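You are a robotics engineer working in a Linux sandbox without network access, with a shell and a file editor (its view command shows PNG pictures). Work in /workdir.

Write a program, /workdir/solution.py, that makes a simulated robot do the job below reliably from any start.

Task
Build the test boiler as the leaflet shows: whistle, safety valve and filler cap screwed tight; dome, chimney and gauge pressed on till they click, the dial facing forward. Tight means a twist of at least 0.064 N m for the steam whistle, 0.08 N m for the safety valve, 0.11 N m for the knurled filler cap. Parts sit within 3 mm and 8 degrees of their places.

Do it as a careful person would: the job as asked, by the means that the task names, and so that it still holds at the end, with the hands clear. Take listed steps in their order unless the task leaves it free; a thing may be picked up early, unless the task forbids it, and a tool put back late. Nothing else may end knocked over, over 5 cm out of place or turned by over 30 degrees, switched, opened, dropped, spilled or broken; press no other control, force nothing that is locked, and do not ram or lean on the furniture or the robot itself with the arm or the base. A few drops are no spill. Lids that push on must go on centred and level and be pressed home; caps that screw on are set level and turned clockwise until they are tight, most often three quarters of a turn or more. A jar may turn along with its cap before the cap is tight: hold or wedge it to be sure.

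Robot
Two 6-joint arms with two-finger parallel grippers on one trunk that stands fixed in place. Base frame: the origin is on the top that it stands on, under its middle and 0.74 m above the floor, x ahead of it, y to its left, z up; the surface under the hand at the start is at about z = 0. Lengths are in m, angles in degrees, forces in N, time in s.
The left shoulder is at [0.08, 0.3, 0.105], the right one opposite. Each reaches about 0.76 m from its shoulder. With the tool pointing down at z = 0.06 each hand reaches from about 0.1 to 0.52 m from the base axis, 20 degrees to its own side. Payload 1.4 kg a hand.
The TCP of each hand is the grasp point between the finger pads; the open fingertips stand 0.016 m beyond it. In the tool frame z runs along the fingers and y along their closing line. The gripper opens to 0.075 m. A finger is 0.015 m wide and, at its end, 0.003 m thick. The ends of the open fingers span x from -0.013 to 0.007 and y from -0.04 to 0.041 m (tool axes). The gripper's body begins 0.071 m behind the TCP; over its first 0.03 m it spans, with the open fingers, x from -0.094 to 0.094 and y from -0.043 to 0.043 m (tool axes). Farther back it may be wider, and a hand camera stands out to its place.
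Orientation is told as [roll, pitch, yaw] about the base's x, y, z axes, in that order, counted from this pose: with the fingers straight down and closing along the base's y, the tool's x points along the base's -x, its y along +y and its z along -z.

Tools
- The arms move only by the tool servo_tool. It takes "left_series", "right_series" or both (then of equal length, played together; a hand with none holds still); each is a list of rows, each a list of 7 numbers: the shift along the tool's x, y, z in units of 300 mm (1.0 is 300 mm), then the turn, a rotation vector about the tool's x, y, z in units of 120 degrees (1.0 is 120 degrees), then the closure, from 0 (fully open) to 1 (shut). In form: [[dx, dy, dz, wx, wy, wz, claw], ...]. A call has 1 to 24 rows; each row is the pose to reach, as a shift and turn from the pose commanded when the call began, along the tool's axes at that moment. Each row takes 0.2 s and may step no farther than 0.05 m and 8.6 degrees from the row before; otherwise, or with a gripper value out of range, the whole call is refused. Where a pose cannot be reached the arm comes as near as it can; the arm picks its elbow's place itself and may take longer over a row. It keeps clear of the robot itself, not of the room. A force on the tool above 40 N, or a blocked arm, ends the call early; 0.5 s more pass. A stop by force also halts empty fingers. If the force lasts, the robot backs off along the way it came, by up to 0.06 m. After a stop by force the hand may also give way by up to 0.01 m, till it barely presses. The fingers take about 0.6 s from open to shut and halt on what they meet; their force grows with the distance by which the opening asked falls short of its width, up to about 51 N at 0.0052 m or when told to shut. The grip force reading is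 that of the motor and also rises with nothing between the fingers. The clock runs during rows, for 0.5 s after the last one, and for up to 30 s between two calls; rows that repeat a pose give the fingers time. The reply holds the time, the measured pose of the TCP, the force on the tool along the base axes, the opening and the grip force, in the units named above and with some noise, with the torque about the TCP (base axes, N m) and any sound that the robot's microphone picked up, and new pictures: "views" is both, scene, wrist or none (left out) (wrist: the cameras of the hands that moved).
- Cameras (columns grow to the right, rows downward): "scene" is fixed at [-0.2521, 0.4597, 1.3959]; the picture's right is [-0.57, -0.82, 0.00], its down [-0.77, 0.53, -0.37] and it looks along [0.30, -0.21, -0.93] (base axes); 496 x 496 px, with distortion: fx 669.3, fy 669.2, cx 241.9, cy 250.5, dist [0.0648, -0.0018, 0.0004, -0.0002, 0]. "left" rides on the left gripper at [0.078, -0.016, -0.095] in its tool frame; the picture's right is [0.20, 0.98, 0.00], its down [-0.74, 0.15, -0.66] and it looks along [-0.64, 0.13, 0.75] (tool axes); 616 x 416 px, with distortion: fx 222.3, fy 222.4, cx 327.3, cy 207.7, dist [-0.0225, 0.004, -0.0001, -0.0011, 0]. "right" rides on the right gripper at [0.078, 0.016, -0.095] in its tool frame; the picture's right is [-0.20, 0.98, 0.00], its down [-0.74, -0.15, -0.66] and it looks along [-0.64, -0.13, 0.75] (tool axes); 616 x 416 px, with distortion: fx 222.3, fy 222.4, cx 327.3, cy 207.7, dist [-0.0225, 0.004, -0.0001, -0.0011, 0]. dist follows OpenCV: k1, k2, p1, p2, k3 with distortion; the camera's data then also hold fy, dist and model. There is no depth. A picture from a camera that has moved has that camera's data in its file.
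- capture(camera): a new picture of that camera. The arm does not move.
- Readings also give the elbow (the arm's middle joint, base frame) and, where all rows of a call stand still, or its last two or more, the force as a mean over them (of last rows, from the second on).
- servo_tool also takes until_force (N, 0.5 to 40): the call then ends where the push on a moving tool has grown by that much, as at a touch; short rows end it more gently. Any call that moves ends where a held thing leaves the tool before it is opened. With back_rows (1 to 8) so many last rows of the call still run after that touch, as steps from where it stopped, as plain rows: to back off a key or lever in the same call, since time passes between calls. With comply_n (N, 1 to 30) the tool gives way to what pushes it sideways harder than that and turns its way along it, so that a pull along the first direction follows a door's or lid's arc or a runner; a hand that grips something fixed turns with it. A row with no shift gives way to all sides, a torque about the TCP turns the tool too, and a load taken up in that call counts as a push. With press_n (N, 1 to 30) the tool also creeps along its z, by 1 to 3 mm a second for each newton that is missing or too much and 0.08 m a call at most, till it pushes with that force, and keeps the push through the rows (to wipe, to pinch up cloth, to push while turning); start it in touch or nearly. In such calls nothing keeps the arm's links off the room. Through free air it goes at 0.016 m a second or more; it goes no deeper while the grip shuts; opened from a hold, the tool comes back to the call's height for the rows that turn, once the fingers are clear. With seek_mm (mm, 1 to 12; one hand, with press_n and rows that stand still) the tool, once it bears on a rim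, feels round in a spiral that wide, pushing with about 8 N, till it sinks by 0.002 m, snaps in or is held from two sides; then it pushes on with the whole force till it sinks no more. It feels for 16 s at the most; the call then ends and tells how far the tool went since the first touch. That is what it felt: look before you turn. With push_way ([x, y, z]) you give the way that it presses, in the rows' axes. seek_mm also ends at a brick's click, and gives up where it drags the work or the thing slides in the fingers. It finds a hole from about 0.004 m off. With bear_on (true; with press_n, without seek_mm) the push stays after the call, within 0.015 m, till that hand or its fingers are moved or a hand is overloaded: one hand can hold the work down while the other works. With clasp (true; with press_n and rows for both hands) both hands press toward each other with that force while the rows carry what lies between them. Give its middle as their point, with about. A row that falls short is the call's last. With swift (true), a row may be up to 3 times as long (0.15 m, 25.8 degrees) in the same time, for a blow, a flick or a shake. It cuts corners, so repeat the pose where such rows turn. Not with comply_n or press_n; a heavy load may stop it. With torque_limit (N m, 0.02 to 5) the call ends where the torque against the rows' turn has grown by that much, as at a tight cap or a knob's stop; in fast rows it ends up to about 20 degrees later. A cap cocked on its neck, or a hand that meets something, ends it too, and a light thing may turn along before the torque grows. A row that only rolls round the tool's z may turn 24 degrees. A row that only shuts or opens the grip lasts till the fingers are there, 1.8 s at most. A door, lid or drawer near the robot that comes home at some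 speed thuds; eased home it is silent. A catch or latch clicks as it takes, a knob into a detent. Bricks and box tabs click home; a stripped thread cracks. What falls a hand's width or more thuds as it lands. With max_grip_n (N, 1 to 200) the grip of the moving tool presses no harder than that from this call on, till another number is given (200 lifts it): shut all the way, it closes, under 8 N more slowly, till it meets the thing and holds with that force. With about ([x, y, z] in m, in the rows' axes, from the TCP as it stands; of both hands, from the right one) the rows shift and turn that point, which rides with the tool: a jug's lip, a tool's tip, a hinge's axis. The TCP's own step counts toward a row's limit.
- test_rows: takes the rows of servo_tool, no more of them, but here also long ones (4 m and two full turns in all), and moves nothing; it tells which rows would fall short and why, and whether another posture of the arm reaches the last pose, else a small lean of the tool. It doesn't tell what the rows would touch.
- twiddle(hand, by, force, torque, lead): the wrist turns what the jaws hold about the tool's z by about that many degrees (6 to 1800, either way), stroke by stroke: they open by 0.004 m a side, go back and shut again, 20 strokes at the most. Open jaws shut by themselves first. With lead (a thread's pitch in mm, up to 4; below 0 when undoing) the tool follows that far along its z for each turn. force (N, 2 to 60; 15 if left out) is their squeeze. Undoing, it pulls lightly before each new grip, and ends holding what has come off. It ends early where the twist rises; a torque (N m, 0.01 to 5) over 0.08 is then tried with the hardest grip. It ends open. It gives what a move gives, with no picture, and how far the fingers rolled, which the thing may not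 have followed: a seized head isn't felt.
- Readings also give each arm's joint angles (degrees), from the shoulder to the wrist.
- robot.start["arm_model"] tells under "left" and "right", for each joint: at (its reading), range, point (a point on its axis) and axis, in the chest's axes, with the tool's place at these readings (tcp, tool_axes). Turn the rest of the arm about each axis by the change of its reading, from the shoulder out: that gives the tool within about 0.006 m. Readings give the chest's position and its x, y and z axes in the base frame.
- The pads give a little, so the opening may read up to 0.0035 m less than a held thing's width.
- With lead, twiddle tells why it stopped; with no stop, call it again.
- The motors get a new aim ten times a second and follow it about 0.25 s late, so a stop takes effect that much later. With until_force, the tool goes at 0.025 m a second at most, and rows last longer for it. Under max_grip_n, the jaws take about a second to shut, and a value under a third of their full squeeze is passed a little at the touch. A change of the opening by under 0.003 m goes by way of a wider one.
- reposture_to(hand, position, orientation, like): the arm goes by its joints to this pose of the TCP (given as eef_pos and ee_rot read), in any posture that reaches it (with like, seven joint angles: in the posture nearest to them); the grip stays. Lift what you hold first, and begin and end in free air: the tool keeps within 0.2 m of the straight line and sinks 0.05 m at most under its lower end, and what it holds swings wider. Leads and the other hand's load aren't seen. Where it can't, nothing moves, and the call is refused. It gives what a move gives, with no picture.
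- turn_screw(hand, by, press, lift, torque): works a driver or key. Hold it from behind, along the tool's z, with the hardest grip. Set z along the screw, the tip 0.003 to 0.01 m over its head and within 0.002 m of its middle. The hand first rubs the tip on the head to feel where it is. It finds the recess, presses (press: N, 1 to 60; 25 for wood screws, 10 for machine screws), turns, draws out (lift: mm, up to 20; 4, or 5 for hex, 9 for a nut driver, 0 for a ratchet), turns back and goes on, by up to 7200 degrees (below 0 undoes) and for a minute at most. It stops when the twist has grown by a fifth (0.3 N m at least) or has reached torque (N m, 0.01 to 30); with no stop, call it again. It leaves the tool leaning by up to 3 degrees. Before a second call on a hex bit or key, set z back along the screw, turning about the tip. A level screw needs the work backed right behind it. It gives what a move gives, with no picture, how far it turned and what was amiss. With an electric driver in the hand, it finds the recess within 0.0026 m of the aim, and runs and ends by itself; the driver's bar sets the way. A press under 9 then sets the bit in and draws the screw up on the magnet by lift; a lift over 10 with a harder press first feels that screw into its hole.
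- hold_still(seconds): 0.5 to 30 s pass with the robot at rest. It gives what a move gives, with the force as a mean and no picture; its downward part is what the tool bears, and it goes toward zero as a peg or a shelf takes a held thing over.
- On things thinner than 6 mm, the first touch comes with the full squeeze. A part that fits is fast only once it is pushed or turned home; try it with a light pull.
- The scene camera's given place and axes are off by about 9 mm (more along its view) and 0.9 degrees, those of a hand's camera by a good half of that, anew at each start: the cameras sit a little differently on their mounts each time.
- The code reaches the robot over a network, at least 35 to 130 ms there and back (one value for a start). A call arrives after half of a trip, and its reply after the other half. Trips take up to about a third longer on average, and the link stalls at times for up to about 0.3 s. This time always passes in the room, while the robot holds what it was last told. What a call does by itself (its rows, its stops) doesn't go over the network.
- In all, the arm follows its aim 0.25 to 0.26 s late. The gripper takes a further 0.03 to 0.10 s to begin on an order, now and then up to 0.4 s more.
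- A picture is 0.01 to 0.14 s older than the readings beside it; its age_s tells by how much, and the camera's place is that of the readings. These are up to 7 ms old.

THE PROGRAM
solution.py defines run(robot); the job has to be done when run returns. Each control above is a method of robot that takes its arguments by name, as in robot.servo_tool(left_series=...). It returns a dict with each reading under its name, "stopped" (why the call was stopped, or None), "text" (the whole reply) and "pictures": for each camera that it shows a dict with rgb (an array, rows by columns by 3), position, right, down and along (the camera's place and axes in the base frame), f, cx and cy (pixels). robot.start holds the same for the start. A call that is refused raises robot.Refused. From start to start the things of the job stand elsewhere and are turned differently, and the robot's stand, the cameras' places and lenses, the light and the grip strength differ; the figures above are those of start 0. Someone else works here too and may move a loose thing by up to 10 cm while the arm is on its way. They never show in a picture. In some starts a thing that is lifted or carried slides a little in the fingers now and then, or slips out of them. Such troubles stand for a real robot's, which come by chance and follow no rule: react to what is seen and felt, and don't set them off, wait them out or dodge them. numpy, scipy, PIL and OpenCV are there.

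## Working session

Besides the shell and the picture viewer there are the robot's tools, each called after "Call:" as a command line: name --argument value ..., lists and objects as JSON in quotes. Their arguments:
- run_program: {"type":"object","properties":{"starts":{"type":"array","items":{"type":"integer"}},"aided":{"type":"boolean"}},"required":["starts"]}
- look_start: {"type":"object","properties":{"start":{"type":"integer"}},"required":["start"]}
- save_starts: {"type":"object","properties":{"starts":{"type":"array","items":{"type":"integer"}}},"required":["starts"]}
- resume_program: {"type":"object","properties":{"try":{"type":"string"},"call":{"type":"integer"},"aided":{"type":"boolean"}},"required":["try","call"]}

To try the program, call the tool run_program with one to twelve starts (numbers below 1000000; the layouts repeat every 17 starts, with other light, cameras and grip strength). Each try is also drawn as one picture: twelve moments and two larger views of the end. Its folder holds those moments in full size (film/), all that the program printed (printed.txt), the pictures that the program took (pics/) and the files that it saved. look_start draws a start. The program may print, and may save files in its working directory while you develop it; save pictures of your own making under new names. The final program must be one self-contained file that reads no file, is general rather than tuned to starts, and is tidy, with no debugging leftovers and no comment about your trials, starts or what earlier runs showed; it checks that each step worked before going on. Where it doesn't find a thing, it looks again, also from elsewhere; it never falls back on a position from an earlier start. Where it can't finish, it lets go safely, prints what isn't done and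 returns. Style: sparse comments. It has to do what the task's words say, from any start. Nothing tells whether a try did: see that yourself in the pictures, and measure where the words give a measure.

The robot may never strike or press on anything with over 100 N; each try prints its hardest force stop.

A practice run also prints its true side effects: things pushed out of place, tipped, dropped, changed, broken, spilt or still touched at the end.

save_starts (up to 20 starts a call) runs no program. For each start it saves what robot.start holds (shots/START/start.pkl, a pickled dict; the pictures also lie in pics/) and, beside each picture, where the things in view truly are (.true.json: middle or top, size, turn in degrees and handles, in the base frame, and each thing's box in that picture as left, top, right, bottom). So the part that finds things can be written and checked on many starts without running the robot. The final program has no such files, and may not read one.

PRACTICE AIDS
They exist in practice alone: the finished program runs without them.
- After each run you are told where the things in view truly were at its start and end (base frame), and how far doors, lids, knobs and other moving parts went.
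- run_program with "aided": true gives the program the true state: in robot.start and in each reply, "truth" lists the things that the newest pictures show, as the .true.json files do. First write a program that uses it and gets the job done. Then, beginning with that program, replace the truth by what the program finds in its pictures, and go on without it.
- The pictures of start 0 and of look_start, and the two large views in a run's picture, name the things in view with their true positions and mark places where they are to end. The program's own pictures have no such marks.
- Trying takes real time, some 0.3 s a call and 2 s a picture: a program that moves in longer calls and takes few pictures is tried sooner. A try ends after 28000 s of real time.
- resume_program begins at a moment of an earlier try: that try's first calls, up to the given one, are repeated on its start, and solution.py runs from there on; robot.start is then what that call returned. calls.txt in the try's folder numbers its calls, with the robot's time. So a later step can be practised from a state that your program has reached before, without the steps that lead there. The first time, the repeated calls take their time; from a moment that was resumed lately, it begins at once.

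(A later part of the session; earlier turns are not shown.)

```bash
cd /workdir; wc -l src/*; cat build.sh; cat src/c_world.py
```

```text
  254 src/a_shapes.py
  261 src/b_vision.py
  256 src/c_world.py
  359 src/d_arm.py
  105 src/e_space.py
  142 src/f_parts.py
  435 src/h_step.py
  243 src/i_job.py
 2055 total
#!/bin/bash
# usage: build.sh [dev tail files...]; without arguments: the final program (no #DBG lines)
cd /workdir
if [ $# -eq 0 ]; then cat src/[a-z]_*.py | grep -v '#DBG' > solution.py; else cat src/[a-z]_*.py "$@" > solution.py; fi
python3 -m py_compile solution.py; rm -rf __pycache__
# ---------------------------------------------------------------- what is known

# After how many degrees a thing looks the same again; the others are round.
PERIODS = dict(leaflet=360, firebox=360, barrel=360, burner=180, gauge=360)
# The share of a thing's edges that a picture may match by chance.
CHANCE = dict(firebox=.33, gauge=.33)


def doubts(doubt, frame=EYE):
    """Covariance of a thing's pose from deviations along the axes of a frame that rides on it."""
    G = adjoint(frame) * doubt
    return G @ G.T


class Swell:
    """How much too large a thing's model is, which makes the thing seem farther off."""

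    def __init__(self, world):
        self.value, self.slot = 0., world.enter(self, [.007])

    def nudge(self, error):
        self.value += error[0]


class Thing:
    """A rigid thing whose pose is held relative to a parent: an arm, another thing, or the room."""

    def __init__(self, world, name, T, doubt, parent=None, ground='table'):
        self.world, self.name, self.shape, self.hull = world, name, SHAPES.get(name), HULLS.get(name)
        self.local, self.parent, self.ground = T, parent, ground
        self.slot, self.swell = world.enter(self, doubt), Swell(world)
        self.jolt, self.steady, self.lost, self.period = None, False, False, PERIODS.get(name, 0) * DEG

    @property
    def pose(self):
        return self.parent.pose @ self.local if self.parent else self.local

    def jacobian(self):
        A = adjoint(inv(self.local)) @ self.parent.jacobian() if self.parent else np.zeros((6, len(self.world.cov)))
        A[:, self.slot] += np.eye(6)
        return A

    def nudge(self, error):
        self.local = self.local @ twist(error)

    def spin(self, yaw):
        """Turns the thing's own frame about its z, with its doubts."""
        F = np.eye(len(self.world.cov))
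        F[self.slot, self.slot] = adjoint(turn(z=-yaw))
        self.local, self.world.cov = self.local @ turn(z=yaw), F @ self.world.cov @ F.T

    def loosen(self, doubt, frame=EYE):
        self.world.cov[self.slot, self.slot] += doubts(doubt, frame)

    def loosen_depth(self, camera):
        """Doubts how far the thing is from the camera, but not how it looks there."""
        g = np.zeros(len(self.world.cov))
        g[self.slot][:3] = self.shape.bounds.mean(0) - (inv(self.pose) @ camera.pose)[:3, 3]
        g[self.swell.slot] = -1
        self.world.cov += np.outer(g, g) * .03 ** 2

    def forget(self, T, doubt, parent=None):
        self.local, self.parent = T, parent
        self.world.cov[self.slot] = self.world.cov[:, self.slot] = 0
        self.loosen(doubt)

    def attach(self, parent):
        self.local, A = self.world.relation(parent, self)
        F = np.eye(len(self.world.cov))
        F[self.slot] = A
        self.world.cov, self.parent = F @ self.world.cov @ F.T, parent


class World:
    def __init__(self):
        self.cov, self.members, self.things = np.zeros((0, 0)), [], {}

    def enter(self, member, doubt):
        n = len(self.cov)
        self.cov = np.pad(self.cov, (0, len(doubt)))
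        self.cov[n:, n:] = np.diag(np.square(doubt))
        self.members.append(member)
        return slice(n, len(self.cov))

    @staticmethod
    def relation(frame, thing):
        """Pose of a thing in another's frame (None: the room), and how it depends on the filter's errors."""
        if frame is None:
            return thing.pose, thing.jacobian()
        T = inv(frame.pose) @ thing.pose
        return T, thing.jacobian() - adjoint(inv(T)) @ frame.jacobian()

    def sighting(self, camera, thing):
        """Like relation, for the pose at which the thing's model would look as the thing does."""
        T, A = self.relation(camera, thing)
        ray = thing.shape.bounds.mean(0) - inv(T)[:3, 3]
        A[:3, thing.swell.slot] += ray[:, None]
        return T @ shift(*ray * thing.swell.value), A

    def snapshot(self):
        return self.cov.copy(), [(member, dict(vars(member))) for member in self.members]

    def restore(self, snapshot):
        self.cov = snapshot[0].copy()
        for member, values in snapshot[1]:
            vars(member).update(values)

    def nudge(self, error):
        for member in self.members:
            member.nudge(error[member.slot])

    def measure(self, A, residual, noise):
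        gain = self.cov @ A.T @ np.linalg.inv(A @ self.cov @ A.T + np.diag(np.square(noise)))
        self.nudge(gain @ residual)
        self.shrink(gain @ A @ self.cov)

    def shrink(self, amount):
        self.cov = self.cov - (amount + amount.T) / 2

    def assume(self, frame, thing, T, noise, point=EYE):
        """Takes in that a point of the thing lies at T in the frame; infinite noise leaves that freedom alone."""
        now, A = self.relation(frame, thing)
        known = np.isfinite(noise)
        self.measure((adjoint(inv(point)) @ A)[known], between(now @ point, T)[known], noise[known])

    def match(self, view, thing, jolt=None):
        """Fits a thing in a view; with a jolt, as if it had that much more doubt."""
        (T, A), others = self.sighting(view.camera, thing), view.scenery(thing)
        middle = shift(*thing.shape.bounds.mean(0))
        ray = unit(inv(T @ middle)[:3, 3]) * .5 * MM * (1 + .04 / norm(np.ptp(thing.shape.bounds, axis=0)))
        floor = adjoint(middle) @ np.c_[np.diag(spread(.12, .08)), np.r_[ray, 0, 0, 0]]
        cov = A @ self.cov @ A.T + floor @ floor.T + (0 if jolt is None else jolt)
        fit = track(lambda at: Outline(view.picture, thing.shape, at, others, thing.ground), T, cov)
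        chance = CHANCE.get(thing.name, .21)
        fit.cov, fit.jolt, fit.good = cov, jolt, fit.score > chance + (-.04 if jolt is None else .03) and fit.surprise < 6
        fit.shown = min(fit.count / (50 + 1500 * np.ptp(thing.shape.bounds[:, 0])), 1) * (fit.count > 20)
        fit.evidence = (fit.merit - chance) * fit.shown
        return fit

    def accept(self, camera, thing, fit):
        if fit.jolt is not None:
            self.cov[thing.slot, thing.slot] += fit.jolt
        T, A = self.sighting(camera, thing)
        link = self.cov @ A.T
        gain = link @ np.linalg.inv(fit.cov)
        goal = T @ twist(A @ gain @ between(T, fit.T))
        self.nudge(gain @ between(T, fit.T))
        self.nudge(gain @ between(self.sighting(camera, thing)[0], goal))
        self.shrink(link @ fit.info @ np.linalg.inv(np.eye(6) + fit.cov @ fit.info) @ link.T)

    def spot(self, view, thing):
        """Takes in where a view shows a thing: near its known place, or else after the jolt that it may have had."""
        fit = self.match(view, thing)
        fit.jolted = False
        if thing.jolt is not None:
            wide = self.match(view, thing, thing.jolt)
            fit.gain = wide.merit - fit.merit  #DBG
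            if wide.good and (wide.merit > fit.merit + .09 or not fit.good):
                wide.gain = fit.gain  #DBG
                fit, wide.jolted = wide, True
        if fit.good and (fit.jolted or not thing.steady):
            self.accept(view.camera, thing, fit)
        return fit

    def follow_up(self, thing, lead, seen, views, rise):
        """Takes the thing to be where one view suggests, and sums up how well all views bear that out."""
        evidence = 0.
        for view in [lead] + [view for view in views if view is not lead]:
            with view.recalled():
                if view is lead:
                    thing.forget(view.camera.pose @ seen, spread((200, 200, rise), (.1, .1, 90 if thing.period else 3)))
                    self.assume(view.camera, thing, seen, spread((4, 4, ANY), (ANY, ANY, 6)))
                fit = self.match(view, thing)
                evidence += fit.evidence
                TRACE.append('%d/%d' % (100 * fit.merit, fit.count) if fit.count else '-')  #DBG
                if fit.good and fit.evidence > 0:
                    self.accept(view.camera, thing, fit)
                elif view is lead:
                    return -1.
        return evidence

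    def leads(self, thing, views, allowed):
        """Where the views suggest that a thing stands: rate, view, and pose in its camera's frame and in the room."""
        shots, leads = [], []
        for view in views:
            with view.recalled():
                shots.append((view.picture.without(view.scenery(thing)), view.camera.pose))
        if thing.name == 'leaflet':
            places = np.mgrid[.3:.7:.012, -.6:.6:.02, .133:.134, -130 * DEG:-50 * DEG:3.5 * DEG].reshape(4, -1).T
            for rate, T in scan(shots, thing, places, 7):
                place = np.array([[*apply(T, thing.shape.bounds.mean(0)), heading(T)]])
                k = np.argmax([rate_places(*shot, thing, place, 7, 1) for shot in shots])
                leads.append((rate, views[k], inv(shots[k][1]) @ T, T))
            return leads
        for view, (picture, camera) in zip(views, shots):
            places, blur = places_shown(picture, camera, thing)
            leads += [(rate, view, inv(camera) @ T, T) for rate, T in scan([(picture, camera)], thing, places[allowed(places)], blur)]
        return sorted(leads, key=lambda lead: -lead[0])

    def find(self, thing, views, allowed, rise=.3, least=.12):
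        """Searches the views for a thing that stands upright at an allowed place; its floor is sure to `rise` mm."""
        before, best, tried = self.snapshot(), None, []
        thing.forget(shift(9), np.zeros(6))
        leads = self.leads(thing, views, allowed)
        for rate, view, seen, T in leads:
            if len(tried) >= 4 or best and rate < .7 * leads[0][0]:
                break
            if any(alike(thing, T, other) for other in tried):
                continue
            tried.append(T)
            for yaw in (0, np.pi) if thing.period > np.pi and thing.name != 'leaflet' else (0,):
                TRACE.clear()  #DBG
                self.restore(before)
                evidence = self.follow_up(thing, view, seen @ turn(z=yaw), views, rise)
                dbg(None, 'lead', thing.name, '%.2f' % rate, vec(untwist(thing.pose))[[0, 1, 5]].round(), 'ev %.2f' % evidence, *TRACE)  #DBG
                if evidence > least:
                    best, least = self.snapshot(), evidence
        self.restore(best or before)
        if best:
            self.things[thing.name], thing.lost = thing, False
        return bool(best)

    def recheck(self, view, thing):
        """Takes in a view of a loose thing, searching all around if it matches poorly. Tells whether it has been moved."""
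        fit, place = self.match(view, thing), thing.pose
        if fit.shown > .6 and fit.merit < .5:
            if self.find(thing, [view], around(place, .14), 2, max(fit.evidence, 0) + .13):
                return True
        if fit.good and fit.evidence > .05:
            self.accept(view.camera, thing, fit)
        return False


def around(T, radius):
    return lambda places: (norm(places[:, :2] - T[:2, 3]) < radius) & (places[:, 0] > .03)


class View:
    """A picture, with its camera and with the arm as it stood then."""

    def __init__(self, camera, picture, extras=()):
        self.camera, self.picture, self.extras, self.arm = camera, picture, list(extras), camera.parent
        self.joints = self.arm and (self.arm.q, self.arm.slack)

    def scenery(self, but):
        """All other shapes, with their poses in the camera's frame."""
        back = inv(self.camera.pose)
        return [(t.shape, back @ t.pose) for t in self.camera.world.things.values() if t is not but] + self.extras

    @contextmanager
    def recalled(self):
        now = self.arm and self.arm.imagine(*self.joints)
        yield
        if self.arm:
            self.arm.imagine(*now)
```

```bash
cd /workdir; cat src/d_arm.py
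```

```text
# ---------------------------------------------------------------- arms

FULL_GAP = 75 * MM
DRAG = np.array([.55, .9, 1.1, 1.1, 1., .95]) * DEG
STIFFNESS = np.array([80, 80, 80, 10, 10, 10])
BACKLASH, SPARE, LEAST_SPARE = .2 * DEG, 4 * DEG, 1.5 * DEG
FOLDED = np.array([0, -15, 65, 85, 90, 0]) * DEG
# Doubts on: joint offsets, sag, backlash, two terms of eccentricity, the base, the tool and a local remainder.
ARM_DOUBT = np.r_[[.03] * 6, [.08] * 6, [.003] * 6, [.008] * 12, spread(9, .5), spread(5, 1), spread(.7, .18)]
LOCAL = slice(42, 48)
# The left hand as balls (x, y, z, radius), for keeping clear of the robot itself.
BALLS = np.array([[85, -20, -142, 17], [-34, -5, -177, 33], [-53, 25, -59, 39], [-69, -40, -66, 25], [4, 41, -1, 3],
                  [3, -38, 3, 5], [-4, 52, -62, 14], [-8, -40, -57, 24]]) * MM
MAST = (np.array([.021, 0, 0]), np.array([-.072, 0, .3]), .032)
SELF_MARGIN = 10 * MM
# Below this row a hand's camera sees only the gripper.
LAST_ROW = 305


def gap_to_rod(points, a, b):
    t = np.clip((points - a) @ (b - a) / ((b - a) @ (b - a)), 0, 1)
    return norm(points - a - t[:, None] * (b - a))


class Chain:
    def __init__(self, start, name):
        model, chest = start['arm_model'][name], np.array(start['chest position'])
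        self.real = norm(np.array(model['axis'])) > .5
        self.zero, self.limits = (np.array(model[key])[self.real] * DEG for key in ('at', 'range'))
        self.points = np.array(model['point'])[self.real] + chest
        self.axes = unit(np.array(model['axis'])[self.real])
        self.tool = pose(Rotation.from_matrix(np.array(model['tool_axes']).T).as_matrix(), model['tcp'] + chest)

    def links(self, q):
        T, frames = EYE, []
        for point, axis, angle in zip(self.points, self.axes, q - self.zero):
            R = cv2.Rodrigues(axis * angle)[0]
            T = T @ pose(R, point - R @ point)
            frames.append(T)
        return np.array(frames)

    def rods(self, q):
        """Foot, upper arm, forearm and hand, each as two ends and a radius."""
        frames, foot = self.links(q), self.points[0] * [1, 1, 0]
        joints = [apply(frames[k], self.points[k + 1]) for k in range(3)] + [(frames[-1] @ self.tool)[:3, 3]]
        return [(foot + [0, -.073, .042], foot + [0, .073, .042], .045), *zip(joints, joints[1:], (.05, .05, .08))]

    def forward(self, q):
        """The tool's pose and its Jacobian along the tool's own axes."""
        frames = self.links(q)
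        T = frames[-1] @ self.tool
        axes = np.einsum('nij,nj->ni', frames[:, :3, :3], self.axes)
        levers = T[:3, 3] - np.einsum('nij,nj->ni', frames[:, :3, :3], self.points) - frames[:, :3, 3]
        return T, np.c_[np.cross(axes, levers) @ T[:3, :3], axes @ T[:3, :3]].T

    def inverse(self, goal, q, margin=0.):
        """Joint angles near q that reach the goal, or None."""
        low, high = (self.limits + [margin, -margin]).T
        scale, last = np.array([1, 1, 1, .2, .2, .2]), np.inf
        for _ in range(40):
            T, J = self.forward(q)
            error, J = between(T, goal) * scale, J * scale[:, None]
            if norm(error) < 1e-5 and (low <= q).all() and (q <= high).all():
                return q
            if abs(norm(error) - last) < 1e-3 * norm(error):
                break
            last = norm(error)
            step = np.linalg.solve(J.T @ J + 1e-5 * np.eye(6), J.T @ error)
            q = np.clip(q + step * min(1, .4 / (abs(step).max() + 1e-12)), low, high)
        return None


class Arm:
    """One arm with its hand and camera. `pose` is where the tool truly is, as far as the filter knows."""

    def __init__(self, robot, world, name):
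        self.robot, self.world, self.name = robot, world, name
        self.chain, self.outward = Chain(robot.start, name), 1 if name == 'left' else -1
        self.errors = np.zeros(len(ARM_DOUBT))
        self.slot = world.enter(self, ARM_DOUBT)
        self.q = np.array(robot.start[name + '_joint angles'])[self.chain.real] * DEG
        self.slack, self.way, self.drag = np.zeros(6), np.zeros(6), DRAG.copy()
        self.drag_cov = np.tile(np.diag([.1, .2]) ** 2 * DEG ** 2, (6, 1, 1))
        self.load, self.held, self.push, self.astray, self.heard = None, 0., np.zeros(3), False, []
        self.fixtures = [MAST, *Chain(robot.start, 'right' if name == 'left' else 'left').rods(FOLDED)]
        self.read(robot.start)
        self.aim, self.opening = self.q.copy(), self.gap
        picture = Picture(robot.start['pictures'][name], LAST_ROW)
        self.camera = Thing(world, 'camera', inv(self.chain.forward(self.q)[0]) @ picture.given, spread(5, .35), self)
        self.view = View(self.camera, picture)
        raised = (self.stance(0, reach, height, lean * DEG)
                  for reach in (.15, .2, .27, .36) for height, lean in ((.1, 0), (.15, 0), (.19, 15), (.24, 30)))
        self.cruising = [q for q in map(self.posture, raised) if q is not None]

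    def read(self, reply):
        R = Rotation.from_euler('xyz', reply[self.name + '_ee_rot'], degrees=True).as_matrix()
        rough = np.array(reply[self.name + '_joint angles'])[self.chain.real] * DEG
        T, J = self.chain.forward(rough)
        weight = 1 / spread(.04, .04)
        miss = between(T, pose(R, reply[self.name + '_eef_pos']) @ DOWN)
        rows = np.vstack([J * weight[:, None], np.eye(6) / (.15 * DEG)])
        q = rough + np.linalg.lstsq(rows, np.r_[miss * weight, np.zeros(6)], rcond=None)[0]
        self.drift(norm(q - self.q))
        self.reply, self.q, self.gap = reply, q, reply[self.name + '_finger_gap']
        self.force, self.moment = (np.array(reply[self.name + key]) for key in ('_wrist_force', '_moment'))
        self.listen(reply)

    def listen(self, reply):
        for line in reply.get('text', '').splitlines():
            if line.startswith('heard'):
                self.heard += re.findall('snap|click|pop|crack|thud', line)

    def drift(self, travel):
        """The local remainder of the arm's error fades as the joints move."""
        keep = np.exp(-travel / (50 * DEG))
        i = np.arange(self.slot.start, self.slot.stop)[LOCAL]
        self.errors = np.r_[self.errors[:LOCAL.start], keep * self.errors[LOCAL]]
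        self.world.cov[i] *= keep
        self.world.cov[:, i] *= keep
        self.world.cov[i, i] += (1 - keep ** 2) * ARM_DOUBT[LOCAL] ** 2

    def imagine(self, q, slack):
        """Takes the arm to stand otherwise, without moving it, and tells how it stood."""
        before = self.q, self.slack
        self.drift(norm(q - self.q))
        self.q, self.slack = q, slack
        return before

    def nudge(self, error):
        self.errors = self.errors + error

    def causes(self, q, slack):
        T, J = self.chain.forward(q)
        up = T[2, :3]
        return np.array([np.ones(6), up @ J[:3] + np.cross([-.044, 0, -.15], up) @ J[3:], slack, np.sin(q), np.cos(q)])

    def bent(self, q, slack):
        T, J = self.chain.forward(q + (self.errors[:30].reshape(5, 6) * self.causes(q, slack)).sum(0))
        return twist(self.errors[30:36]) @ T @ twist(self.errors[36:42] + self.errors[LOCAL]), J

    @property
    def pose(self):
        return self.bent(self.q, self.slack)[0]

    def jacobian(self):
        T, J = self.bent(self.q, self.slack)
        A = np.zeros((6, len(self.world.cov)))
        A[:, self.slot] = np.hstack([*(J * c for c in self.causes(self.q, self.slack)), adjoint(inv(T)), np.eye(6), np.eye(6)])
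        return A

    def own_room(self, q):
        """How far the hand is from the robot itself."""
        balls = apply(self.chain.forward(q)[0], BALLS[:, :3] * [1, self.outward, 1])
        return min((gap_to_rod(balls, a, b) - r - BALLS[:, 3]).min() for a, b, r in self.chain.rods(q)[:2] + self.fixtures)

    def spare(self, q):
        return np.minimum(q - self.chain.limits[:, 0], self.chain.limits[:, 1] - q).min()

    def solve(self, goal, q, slack=None, margin=DEG):
        """Joint readings near q at which the tool truly is at the goal, or None."""
        for leeway in (-10 * DEG, -10 * DEG, margin):
            flaw = inv(self.bent(q, self.slack if slack is None else slack)[0]) @ self.chain.forward(q)[0]
            q = self.chain.inverse(goal @ flaw, q, leeway)
            if q is None:
                break
        return q

    def posture(self, goal, spare=SPARE):
        """Joint readings for a goal anywhere, with some travel to spare, or None."""
        away = goal[:3, 3] + [-.044, 0, -.15] @ goal[:3, :3].T - self.chain.points[0]
        bearing = np.arctan2(away[1], away[0])
        side = np.sign(self.chain.axes[0, 2])
        q = np.array([side * bearing, 10 * DEG, 110 * DEG, 60 * DEG, 90 * DEG, side * wrap(bearing - heading(goal))])
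        return self.solve(goal, q, np.zeros(6), spare) if abs(q[5]) < 135 * DEG and norm(away) < .62 else None

    def need(self, goal, near=None):
        q = self.solve(goal, self.q if near is None else near, np.zeros(6))
        if q is None:
            raise Trouble(f'the {self.name} arm cannot reach its goal')
        return q

    def line(self, goals, pace=1.):
        """Joint path along straight lines through the goals; it may cut corners that are out of reach."""
        here, path = self.pose, [self.q]
        for goal in goals:
            step = between(here, goal)
            count = int(max(norm(step[:3]) / .03, norm(step[3:]) / (6 * DEG)) / pace) + 1
            for k in range(1, count + 1):
                q = self.solve(here @ twist(step * k / count), path[-1])
                path += [] if q is None else [q]
            here = goal
        if q is None:
            raise Trouble(f'the {self.name} arm cannot reach its goal')
        return path[1:]

    def series(self, aims):
        origin, claw = self.chain.forward(self.aim)[0], float(np.clip(1 - self.opening / FULL_GAP, 0, 1))
        rows = [np.zeros(6)]
        for aim in aims:
            row = between(origin, self.chain.forward(aim)[0])
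            if norm(row[3:] - rows[-1][3:]) > np.pi:
                row[3:] -= 2 * np.pi * unit(row[3:])
            rows.append(row)
        return {self.name + '_series': [[*map(float, row / spread(300, 120)), claw] for row in rows[1:]]}

    def allows(self, path):
        """Asks the robot whether it would follow the path without meeting itself."""
        pick = np.unique(np.linspace(0, len(path) - 1, 24).round().astype(int))
        return 'fall short:' not in self.robot.test_rows(**self.series([path[i] for i in pick]))['text']

    def send(self, aims, **options):
        """Plays joint aims as rows, cut into allowed steps and calls."""
        rows, waiting = [self.aim], [np.clip(aim, *(self.chain.limits + [.3 * DEG, -.3 * DEG]).T) for aim in aims]
        while waiting:
            step = between(self.chain.forward(rows[-1])[0], self.chain.forward(waiting[0])[0])
            if norm(step[:3]) < .048 and norm(step[3:]) < 8.3 * DEG:
                rows.append(waiting.pop(0))
            else:
                waiting.insert(0, (rows[-1] + waiting[0]) / 2)
        while len(rows) > 1:
            turned = np.cumsum(abs(np.diff(rows[:25], axis=0)).sum(1))
            count = 24 if np.ptp(rows[:25], axis=0).sum() < 2 else max(1, int((turned < 2).sum()))
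            try:
                self.read(self.robot.servo_tool(**self.series(rows[1:count + 1]), **options))
            except self.robot.Refused as refusal:
                raise Trouble(f'a move was refused ({refusal})')
            rows = rows[min(count, len(rows) - 1):]
            self.aim, stop = rows[0], self.reply['stopped'] or ''
            halted = stop or 'as far as the arm can' in self.reply['text']
            if halted:
                self.lose_aim()
                dbg(self, 'STOP', extra(self.reply))  #DBG
            if self.load and (self.gap < self.held - 5 * MM or 'left the tool' in stop):
                raise Slipped(f'the {self.load.name} has slipped out of the fingers')
            if halted:
                raise Stopped(f'the {self.name} arm was stopped')

    def lose_aim(self):
        self.aim, self.astray = self.q.copy(), True
        self.drag_cov[:, 0, :] = self.drag_cov[:, :, 0] = 0
        self.drag_cov[:, 0, 0] = (3 * self.drag) ** 2

    def strain(self, q):
        """How far the joints must be led to give the force `push` at the load."""
        if not self.push.any():
            return np.zeros(6)
        T, J = self.bent(q, self.slack)
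        force, point = self.push @ T[:3, :3], apply(self.load.local, self.load.shape.bounds.mean(0))
        return (force @ J[:3] + np.cross(point, force) @ J[3:]) / STIFFNESS

    def drive(self, path, rest=2, free=True):
        """Follows a joint path, leading each joint by its friction; free moves also teach that friction."""
        q, slack, aims = self.q, self.slack, []
        lead, way = .6 * np.clip(self.aim - self.strain(q) - q, -self.drag, self.drag), np.zeros(6)
        for target in path:
            moving = abs(target - q) > .02 * DEG
            way = np.where(moving, np.sign(target - q), way)
            lead = np.where(moving, way * self.drag, lead)
            slack = np.clip(slack + (target - q) * moving / BACKLASH, -1, 1)
            q = np.where(moving, target, q)
            aims.append(q + lead + self.strain(q))
        before = self.q
        self.send(aims + aims[-1:] * rest)
        self.slack = np.clip(self.slack + (self.q - before) / BACKLASH, -1, 1) if len(path) == 1 else slack
        if free:
            self.learn(way, way != 0, norm(self.q - before), .25 * DEG)

    def learn(self, way, moved, travel, noise):
        """Updates each joint's friction, and the aim that the motors are taken to hold."""
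        self.aim, lag = self.aim.copy(), self.aim - self.strain(self.q) - self.q
        for j, cov in enumerate(self.drag_cov):
            cov += np.eye(2) * (.025 * DEG + .002 * travel) ** 2
            if moved[j]:
                h = np.array([1, -way[j]])
                gain = cov @ h / (h @ cov @ h + noise ** 2)
                offset, more = gain * (way[j] * self.drag[j] - lag[j])
                self.aim[j] += offset
                self.drag[j] = np.clip(self.drag[j] + more, .5 * DRAG[j], 2 * DRAG[j])
                cov -= np.outer(gain, h @ cov)

    def dither(self, q):
        """Rocks the joints about q with a fading swing, which leaves them there in spite of their friction."""
        J = self.chain.forward(q)[1]
        sways = [np.array([1, a, b, c, d, 1]) * self.drag for a in (1, -1) for b in (1, -1) for c in (1, -1) for d in (1, -1)]
        sway = min(sways, key=lambda s: norm(J[:3] @ s) - 2 * min(SELF_MARGIN, *(self.own_room(q + k * s) for k in (1.7, -1.7))))
        swings = np.repeat(np.linspace(1.7, .3, 11) * (-1) ** np.arange(11), 2)
        middle = q + self.strain(q)
        self.send([middle + swing * sway for swing in swings] + [middle])
        self.slack, self.astray = np.zeros(6), False
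        self.learn(np.zeros(6), np.ones(6), 0, .07 * DEG)

    def follow(self, path, free=True):
        last = path[-2] if len(path) > 1 else self.q
        if abs(path[-1] - last).max() > 1.5 * DEG:
            path = [*path[:-1], last + .8 * (path[-1] - last), path[-1]]
        self.drive(path, free=free)

    def move(self, *goals, pace=1., free=True):
        self.follow(self.line(goals, pace), free)

    def miss(self, goal):
        error = between(self.pose, goal)
        return max(norm(error[:3]), norm(error[3:]) * .06)

    def settle(self, goal, within):
        if self.miss(goal) > 3 * MM:
            self.move(goal)
        for slack in (1, 1.5):
            if self.miss(goal) > slack * within:
                self.dither(self.need(goal))

    def bear_down(self, force):
        """Presses the load straight down with this force beyond the joints' friction."""
        self.push = np.array([0, 0, -force])
        strain = self.strain(self.q)
        aim = self.q + strain + self.drag * np.clip(strain / (.3 * DEG), -1, 1)
        self.send(list(np.linspace(self.aim, aim, 6)[1:]) + [aim] * 2)

    def relax(self):
        self.push = np.zeros(3)
        self.send([(self.aim + self.q) / 2, self.q])

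    def grip(self, opening, force=200):
        self.opening = opening
        self.send([self.aim] * 3, max_grip_n=force)

    def fingers(self):
        return Shape(finger_solids(self.gap / MM))

    def calibrate(self):
        """Finds the camera's place on the hand from the fingers in its picture."""
        fingers = Thing(self.world, 'fingers', EYE, spread(.1, .05), self)
        fingers.shape = self.fingers()
        return self.world.spot(self.view, fingers)

    def look(self, *things):
        """Takes a picture and fits these things in it, the largest first."""
        reply = self.robot.capture(camera=self.name)
        self.listen(reply)
        picture = Picture(reply['pictures'][self.name], LAST_ROW)
        self.view = View(self.camera, picture, [(self.fingers(), inv(self.camera.local))])
        return [self.world.spot(self.view, thing) for thing in things]

    def orient(self, thing):
        """Finds which way a fitting's hexagon faces in the last picture."""
        start, yaws, scores = thing.local, np.arange(6) * 10 * DEG, []
        for yaw in yaws:
            thing.local = start @ turn(z=yaw)
            scores.append(self.world.match(self.view, thing).score)
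        thing.local = start
        thing.spin(np.angle(np.exp(6j * yaws) @ scores) / 6)
        dbg(self, 'orient', np.array(scores), vec(between(start, thing.local))[5])  #DBG

    def stance(self, bearing, reach, height, lean=0., roll=0.):
        """A tool pose over the table, told from the arm's foot; with lean the fingers point outward."""
        place = shift(*self.chain.points[0, :2]) @ turn(z=bearing) @ shift(reach, 0, height)
        return place @ turn(y=-lean) @ turn(z=roll) @ DOWN
```

```bash
cd /workdir; cat src/h_step.py
```

```text
# ---------------------------------------------------------------- one part, from where it stands to its seat

# Where to try next after landing on the rim, along the tool's x and y: the camera is least sure along x.
PROBES = np.array([(0, 0), (0, 0), (1, 0), (-1, 0), (0, 1), (0, -1), (1.9, .6), (-1.9, -.6), (.6, -1.9), (-.6, 1.9),
                   (1.5, -1.4), (-1.5, 1.4)]) * MM
SLIDE = spread((4, .15, 4.5), (.3, 4.5, .5))
SHOVE = spread((8, 8, .3), (.1, .1, 8))
PRESS = 16


class Step:
    def __init__(self, job, part, plan, stopover):
        self.job, self.world, self.part, self.stopover = job, job.world, part, stopover
        self.thing, self.base = job.things[part.name], job.things[part.base]
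        self.arm, self.grasp, self.contact, self.spin = plan.arm, plan.grasp, plan.contact, plan.spin
        self.side, self.width = plan.side, plan.side.width
        self.home, self.reviewed, self.turned = job.homes[part.name], False, 0.

    def seat(self):
        return self.base.pose @ self.part.seat @ turn(z=self.spin)

    def target(self, height, aside=(0, 0)):
        """The tool's pose that puts the held thing this high over its seat."""
        tool = above(self.seat(), height) @ inv(self.thing.local)
        return shift(*(level(tool)[:2, :2] @ aside)) @ tool

    def offset(self):
        return between(self.seat(), self.thing.pose)

    def photograph(self):
        """Takes a picture; the first one at a place also shows whether anything there has been moved."""
        self.arm.look()
        if not self.reviewed:
            self.reviewed = True
            self.job.review(self.arm.view)

    def look(self):
        self.photograph()
        fits = [self.world.spot(self.arm.view, thing) for thing in (*self.job.works, self.thing)]
        dbg(self, 'look', fs(fits), 'off', vec(self.offset()), tru(self), 'hand', vec(untwist(self.thing.local @ self.grasp)) if self.arm.load else '')  #DBG
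        if fits[0].shown > .6 and not fits[0].good:
            self.job.works[0].lost = True
            raise Trouble('the firebox is not where it was')
        if self.arm.load and not fits[-1].good:
            raise Trouble(f'the {self.part.name} has shifted in the fingers')
        return fits

    def approach(self, goal, look):
        """Enters a tight place by the way that leads out of it, correcting by sight."""
        arm, start = self.arm, goal()
        q = arm.posture(start, DEG)
        if q is None or arm.own_room(q) < 0:
            raise Trouble(f'the {arm.name} arm cannot reach its goal')
        space = Space(arm, arm.gap, arm.load)
        way, q = space.exit(start, q)
        self.job.travel(arm, q)
        for stretch in (way[-2:2:-1], way[2::-1]):
            if stretch:
                look()
                arm.move(*(goal() @ inv(start) @ T for T in stretch))

    # ---- taking

    def taking(self):
        return level(self.thing.pose) @ self.grasp

    def sight(self):
        self.photograph()
        before = self.thing.pose
        fit = self.world.spot(self.arm.view, self.thing)
        dbg(self, 'sight', fs([fit]), vec(between(self.arm.pose, self.taking())), tru(self))  #DBG
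        self.thing.lost = not fit.good
        if not fit.good or fit.jolted and norm((self.thing.pose - before)[:2, 3]) > 6 * MM:
            raise Trouble(f'the {self.part.name} is not where it was')

    def fetch(self):
        arm, thing = self.arm, self.thing
        arm.grip(opening_for(self.width))
        thing.jolt = doubts(SHOVE)
        self.approach(self.taking, self.sight)
        self.sight()
        if self.part.torque:
            self.orient()
        if arm.miss(self.taking()) > 1.5 * MM:
            arm.settle(self.taking(), 1.5 * MM)
            self.sight()
        arm.grip(0, self.part.force)
        if abs(arm.gap - self.width) > 5 * MM:
            arm.grip(opening_for(self.width))
            thing.lost = True
            raise Trouble(f'the {self.part.name} is not between the fingers')
        if thing.parent is None:
            self.home = level(thing.pose)
        thing.attach(arm)
        arm.load, arm.held, thing.jolt = thing, arm.gap, None
        thing.loosen(np.where(self.side.play < ANY, spread(3, 2.5), spread(.3, .5)), self.contact)
        self.world.assume(arm, thing, inv(self.grasp) @ self.contact, self.side.play, self.contact)
        fits = arm.look(thing)
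        dbg(self, 'held', fs(fits), vec(untwist(thing.local @ self.grasp)), tru(self), 'swell %.3f' % thing.swell.value)  #DBG
        thing.jolt = doubts(SLIDE + spread(0, (0 if self.side.rights else 2, 0, 0)), self.contact)
        thing.steady, self.reviewed = True, False
        arm.push = np.array([0, 0, self.part.weight])
        self.job.leave(arm)
        fits = arm.look(thing)
        dbg(self, 'lifted', fs(fits), vec(untwist(thing.local @ self.grasp)), tru(self))  #DBG
        if fits[0].jolted:
            self.job.leave(arm)

    def orient(self):
        before = self.thing.local
        self.arm.orient(self.thing)
        change = inv(self.thing.local) @ before
        self.grasp, self.contact = change @ self.grasp, change @ self.contact
        self.spin -= heading(change)

    def release(self, parent, opening):
        arm, thing = self.arm, self.thing
        thing.attach(parent)
        thing.loosen(spread(.5, .7))
        thing.jolt, thing.steady, arm.load = doubts(spread(3, 3)), False, None
        if arm.push.any():
            arm.push = np.zeros(3)
            arm.drive([arm.q], free=False)
        arm.grip(min(opening, FULL_GAP))

    def let_go(self):
        self.release(self.base, self.width + self.part.release)
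        self.thing.ground = 'wood'

    def put_back(self):
        arm, thing = self.arm, self.thing
        self.job.leave(arm)
        self.approach(lambda: above(self.home, 5 * MM) @ inv(thing.local), lambda: arm.look(thing))
        arm.push = np.zeros(3)
        arm.move(above(self.home, -3 * MM) @ inv(thing.local), pace=.1, free=False)
        self.release(None, opening_for(self.width))
        thing.forget(self.home, spread((4, 4, 1), (.1, .1, 4)))
        thing.ground = 'tray'

    def fix(self):
        """Takes in that the part sits in its seat."""
        self.thing.jolt = None
        self.thing.forget(self.part.seat @ turn(z=self.spin), spread((.4, .4, .15), (.1, .1, .2)), self.base)

    # ---- finding the seat

    def bring(self):
        self.approach(lambda: self.target(self.part.depth + 6 * MM), self.look)
        self.look()
        if Space(self.arm, self.arm.gap, without=[self.thing]).room_at(self.target(0)) < 0:
            raise Trouble(f'the hand has no room to set the {self.part.name}')

    def align(self, joints, within):
        """Brings the held thing to where these joint angles would have it."""
        arm = self.arm
        for _ in range(3):
            if arm.miss(arm.bent(joints(), np.zeros(6))[0]) > 3 * MM:
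                arm.follow([joints()], free=False)
            arm.dither(joints())
            self.look()
            off = between(self.thing.pose, arm.bent(joints(), np.zeros(6))[0] @ self.thing.local)
            dbg(self, 'align', vec(off))  #DBG
            if norm(off[:2]) < within:
                return

    def dip(self, aside, over, within):
        """Lowers the part on to the seat's rim by the shoulder alone, so that no other joint's friction turns it aside."""
        arm = self.arm

        def lever(q):
            T, J = arm.bent(q, arm.slack)
            return T[2, :3] @ (J[:3, 1] + np.cross(J[3:, 1], self.thing.local[:3, 3]))

        def joints(height):
            q = arm.need(self.target(self.part.depth, aside))
            return q + np.eye(6)[1] * height / lever(q)

        self.align(lambda: joints(over), within)
        fall = joints(-5.5 * MM - 3 * lever(arm.q) ** 2 / STIFFNESS[1]) - joints(max(over, self.offset()[2] - self.part.depth))
        arm.drive([arm.q + fall * k / 6 for k in range(1, 7)], free=False)
        dbg(self, 'dipped', np.array(aside) / MM, vec(self.offset()), arm.reply[arm.name + '_eef_pos'], arm.heard)  #DBG
        arm.look()  #DBG
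        dbg(self, 'true', tru(self))  #DBG
        return self.offset()[2] - self.part.depth

    def lift(self, height):
        self.arm.move(above(self.arm.pose, height - self.offset()[2]), pace=.2, free=False)

    def touch_rim(self, give):
        """Takes in that the part stands on the rim: the touch tells the depth that one camera cannot."""
        self.thing.loosen_depth(self.arm.camera)
        rim = above(self.part.seat @ turn(z=self.spin), self.part.depth - give)
        self.world.assume(self.base, self.thing, rim, spread((ANY, ANY, .4), ANY))
        dbg(self, 'sounded', vec(self.offset()), tru(self))  #DBG

    def sound(self):
        """Stands the part on the rim beside its seat, and tells the joint angles there."""
        for _ in range(2):
            felt = self.dip(np.array([4, 4] if self.part.foot else [0, 4.5]) * MM, 5 * MM, 1.2 * MM)
            self.touch_rim(.5 * MM)
            touch = self.arm.q
            self.lift(self.part.depth + 4 * MM)
            if abs(felt) < 4 * MM:
                break
        return touch

    def sunk(self, touch):
        """How far the held thing is below where it was at these joint angles."""
        return (self.arm.bent(touch, self.arm.slack)[0] @ self.thing.local)[2, 3] - self.thing.pose[2, 3]

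    def enter(self):
        """Lowers the fitting till it sinks farther than where it stood on the top of its stud."""
        self.bring()
        touches = [self.sound()]
        for aside in PROBES:
            self.dip(aside, 3 * MM, .4 * MM)
            dbg(self, 'sunk', np.array([self.sunk(t) for t in touches]) / MM)  #DBG
            if max(map(self.sunk, touches)) > .45 * self.part.free:
                return
            touches.append(self.arm.q)
            self.lift(self.part.depth + 3 * MM)
        raise Trouble(f'the {self.part.name} does not go on its stud')

    # ---- parts that lie in their seats

    def tipped(self, corner, roll, pitch, height, inside):
        """The tool's pose with one corner of the foot lowest, at these fractions of the lips' height and the leeway."""
        foot = self.part.foot
        pivot = shift(*corner * foot.half)
        tilt = pivot @ turn(x=-corner[1] * roll * DEG) @ turn(y=corner[0] * pitch * foot.pitch * DEG) @ inv(pivot)
        return self.seat() @ shift(*(-corner * inside * foot.leeway), height * self.part.depth) @ tilt @ inv(self.thing.local)

    def tip_in(self):
        """Puts a corner in first and slides it to the lips, which then guide the rest."""
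        arm, space = self.arm, Space(self.arm, self.arm.gap, without=[self.thing])
        ways = [(np.array([x, y]), roll) for x in (1, -1) for y in (1, -1) for roll in (10, 7)]
        corner, roll = max(ways, key=lambda way: way[1] * ease(space, [self.tipped(*way, 1, z, 1) for z in (.3, 2.3)], 6 * MM))
        dbg(self, 'corner', corner, roll)  #DBG
        if self.part.weight:
            self.approach(lambda: self.tipped(corner, roll, 1, 2, 1), self.look)
        else:
            arm.move(self.tipped(corner, roll, 1, 1.6, 1), pace=.4, free=False)
        self.look()
        arm.move(*(self.tipped(corner, roll, 1, z, 1) for z in (1.3, .4)), pace=.1, free=False)
        dbg(self, 'corner in', vec(self.offset()))  #DBG
        arm.move(*(self.tipped(corner, roll, pitch, .4, (-1, 1)) for pitch in (1, 0)), pace=.07, free=False)
        dbg(self, 'edge in', vec(self.offset()))  #DBG
        arm.move(self.tipped(corner, roll, 0, .4, (0, -.8)), pace=.07, free=False)
        dbg(self, 'side', vec(self.offset()))  #DBG
        arm.push[:2] = self.part.weight / 2 * corner[1] * self.seat()[:2, 1]
        arm.move(*(self.tipped(corner, 0, 0, z, (0, -.4)) for z in (.3, -.15)), pace=.1, free=False)
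        dbg(self, 'level', vec(self.offset()))  #DBG
        arm.push[:2] = 0
        arm.move(self.target(-1.5 * MM), pace=.1, free=False)

    def lies_home(self):
        off = self.offset()
        return (abs(off[:2]) < self.part.foot.leeway + 2 * MM).all() and \
            off[2] + abs(off[[4, 3]]) @ self.part.foot.half < .65 * self.part.depth

    def lay(self):
        for _ in range(3):
            if not self.part.weight:
                self.bring()
                self.sound()
            self.tip_in()
            self.look()
            if self.lies_home():
                break
            self.lift(self.part.depth + 6 * MM)
        else:
            raise Trouble(f'the {self.part.name} does not go into its seat')
        self.let_go()
        self.job.leave(self.arm)
        self.fix()
        self.thing.jolt = doubts(spread(3, 4))
        fit = self.look()[-1]
        if not fit.good or fit.jolted and not self.lies_home():
            self.thing.lost = not fit.good
            raise Trouble(f'the {self.part.name} does not lie in its seat')
        self.thing.jolt = None

    # ---- fittings that screw on

    def astride(self, yaw):
        """The tool's pose around the fitting as it stands on its stud."""
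        return self.base.pose @ self.part.seat @ shift(z=self.proud()) @ turn(z=yaw) @ self.grasp

    def proud(self):
        return max(self.part.thread - self.turned * self.part.lead, 0)

    def sweep(self, margin):
        """The ends of the widest stroke that leaves the hand this much room, or as much as it has at the start."""
        arm, space = self.arm, Space(self.arm, self.width + self.part.release, without=[self.thing])

        def room(yaw):
            goals = [above(self.astride(yaw), height - self.proud()) for height in (0, 5 * MM)]
            joints = [arm.posture(goal, 3 * DEG) for goal in goals]
            if any(q is None for q in joints):
                return -np.inf
            return min(*map(space.room_at, goals), *(arm.own_room(q) - SELF_MARGIN for q in joints))

        ends, margin = [self.spin, self.spin], min(margin, room(self.spin) - .5 * MM)
        for _ in range(14 * (margin > -5 * MM)):
            for k, step in enumerate((-10 * DEG, 10 * DEG)):
                if ends[1] - ends[0] < 155 * DEG and room(ends[k] + 1.5 * step) > margin:
                    ends[k] += step
        return ends

    def plan_strokes(self, margin):
        """Picks the grasp for turning, upright unless a lean gives far wider strokes, and tells their ends."""
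        ways = []
        for lean in (0, -10, -20):
            self.grasp = self.part.grasp(self.contact, lean)
            ends = self.sweep(margin)
            if np.ptp(ends) > 25 * DEG:
                ways.append((np.ptp(ends) + 5 * lean * DEG, lean, ends))
        if not ways:
            raise Trouble(f'the hand has no room to turn the {self.part.name}')
        _, lean, ends = max(ways)
        self.grasp = self.part.grasp(self.contact, lean)
        dbg(self, 'strokes', [(w[1], round(np.ptp(w[2]) / DEG)) for w in ways])  #DBG
        return ends

    def stroke(self, angle):
        """Turns the fitting clockwise about its stud and tells the twist that is left at the end."""
        axis, start = self.base.pose @ self.part.seat, self.arm.pose
        turns = np.linspace(0, -angle, int(angle / (7.5 * DEG)) + 2)[1:]
        self.arm.move(*(axis @ shift(z=t * self.part.lead) @ turn(z=t) @ inv(axis) @ start for t in turns), pace=1.3, free=False)
        self.turned += angle
        return self.arm.moment[2]

    def tighten(self, low, high):
        """Turns stroke by stroke, till the fingers have twice slipped on it with ample twist."""
        arm, yaw, twists, firm = self.arm, self.spin, [], 0
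        dbg(self, 'sweep', round(low / DEG), round(yaw / DEG), round(high / DEG))  #DBG
        while firm < 2:
            if self.turned > 2 * TURNS * 2 * np.pi:
                raise Trouble(f'the {self.part.name} does not come tight')
            if not arm.load:
                self.thing.local = self.part.seat @ shift(z=self.proud())
                wanted = 0 if firm else TURNS * 2 * np.pi - self.turned
                start, yaw = yaw, min(low + max(wanted, 0) + 45 * DEG, high)
                arm.move(*map(self.astride, np.linspace(start, yaw, int(abs(yaw - start) / (7.5 * DEG)) + 2)[1:]), pace=1.3)
                if len(twists) in (0, 1, 2, 5):
                    fits = arm.look(*self.job.works)
                    dbg(self, 'back', fs(fits), vec(between(arm.pose, self.astride(yaw))), tru(self))  #DBG
                arm.settle(self.astride(yaw), 2 * MM)
                arm.grip(0, self.part.force)
                if abs(arm.gap - self.width) > 5 * MM:
                    arm.grip(self.width + self.part.release)
                    self.thing.lost = True
                    raise Trouble(f'the {self.part.name} has come off its stud')
            twists.append(self.stroke(yaw - low))
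            yaw = low
            tight = twists[-1] - min(np.median(twists[:5]), .08) > 1.35 * self.part.torque
            firm = firm + 1 if tight and self.turned > (TURNS - .2) * 2 * np.pi else 0
            dbg(self, 'stroke', round(self.turned / DEG), arm.moment, ((arm.aim - arm.q) / DEG).round(2)[5], firm, extra(arm.reply))  #DBG
            self.let_go() if arm.load else arm.grip(self.width + self.part.release)

    def screw(self):
        arm = self.arm
        self.enter()
        arm.move(self.target(self.part.thread - 1.5 * MM), pace=.06, free=False)
        ends = self.plan_strokes(6 * MM)
        if norm(untwist(self.thing.local @ self.grasp) / spread(4, 6)) > 1 or self.spin - ends[0] < 15 * DEG:
            self.let_go()
        for margin in (9 * MM, 12 * MM, None):
            try:
                self.tighten(*ends)
                break
            except (Stopped, Slipped):
                self.let_go() if arm.load else arm.grip(self.width + self.part.release)
                self.job.leave(arm)
                if margin is None:
                    raise Hopeless(f'the {self.part.name} cannot be turned home')
                self.approach(lambda: self.astride(self.spin), lambda: arm.look(*self.job.works))
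                ends = self.plan_strokes(margin)
        self.fix()
        self.job.leave(arm)

    # ---- fittings that click on

    def clicked(self):
        sounds = [sound for sound in self.arm.heard if sound in ('snap', 'click', 'pop')]
        return bool(sounds) and sounds[-1] != 'pop'

    def press(self):
        arm = self.arm
        self.bring()
        arm.heard.clear()
        for k, aside in enumerate(PROBES * (1.2 if self.part.name == 'gauge' else 1.8)):
            self.dip(aside, 3 * MM, .7 * MM)
            for _ in range(3):
                height, home = self.offset()[2], self.clicked()
                arm.bear_down(PRESS)
                dbg(self, 'press', vec(self.offset()), arm.moment, arm.heard)  #DBG
                if home or height - self.offset()[2] < MM:
                    break
            arm.relax()
            if self.clicked():
                break
            if k < 2 and self.offset()[2] > .45 * self.part.depth:
                self.touch_rim(.8 * MM)
            self.lift(self.part.depth + 3 * MM)
        else:
            raise Trouble(f'the {self.part.name} does not click')
        self.let_go()
        self.fix()
        self.job.leave(arm)
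        self.thing.loosen(spread(0, (0, 0, 4)))
        self.look()
        if not self.clicked() or self.thing.period and abs(self.offset()[5]) > 6 * DEG:
            raise Trouble(f'the {self.part.name} does not sit as it should')

    def carry_out(self):
        """Tells whether the part is now in its seat, and not just at a stopover."""
        self.fetch()
        if self.stopover is not None:
            self.home = self.stopover
            self.put_back()
            self.job.leave(self.arm)
            return False
        save(self.arm.robot, (self.job, self), self.thing.name + '_held')  #DBG
        if self.part.torque:
            self.screw()
        elif self.part.clicks:
            self.press()
        else:
            self.lay()
        self.arm.look()  #DBG
        truly(self.arm.robot, self.thing.name, self.base.name)  #DBG
        return True
```

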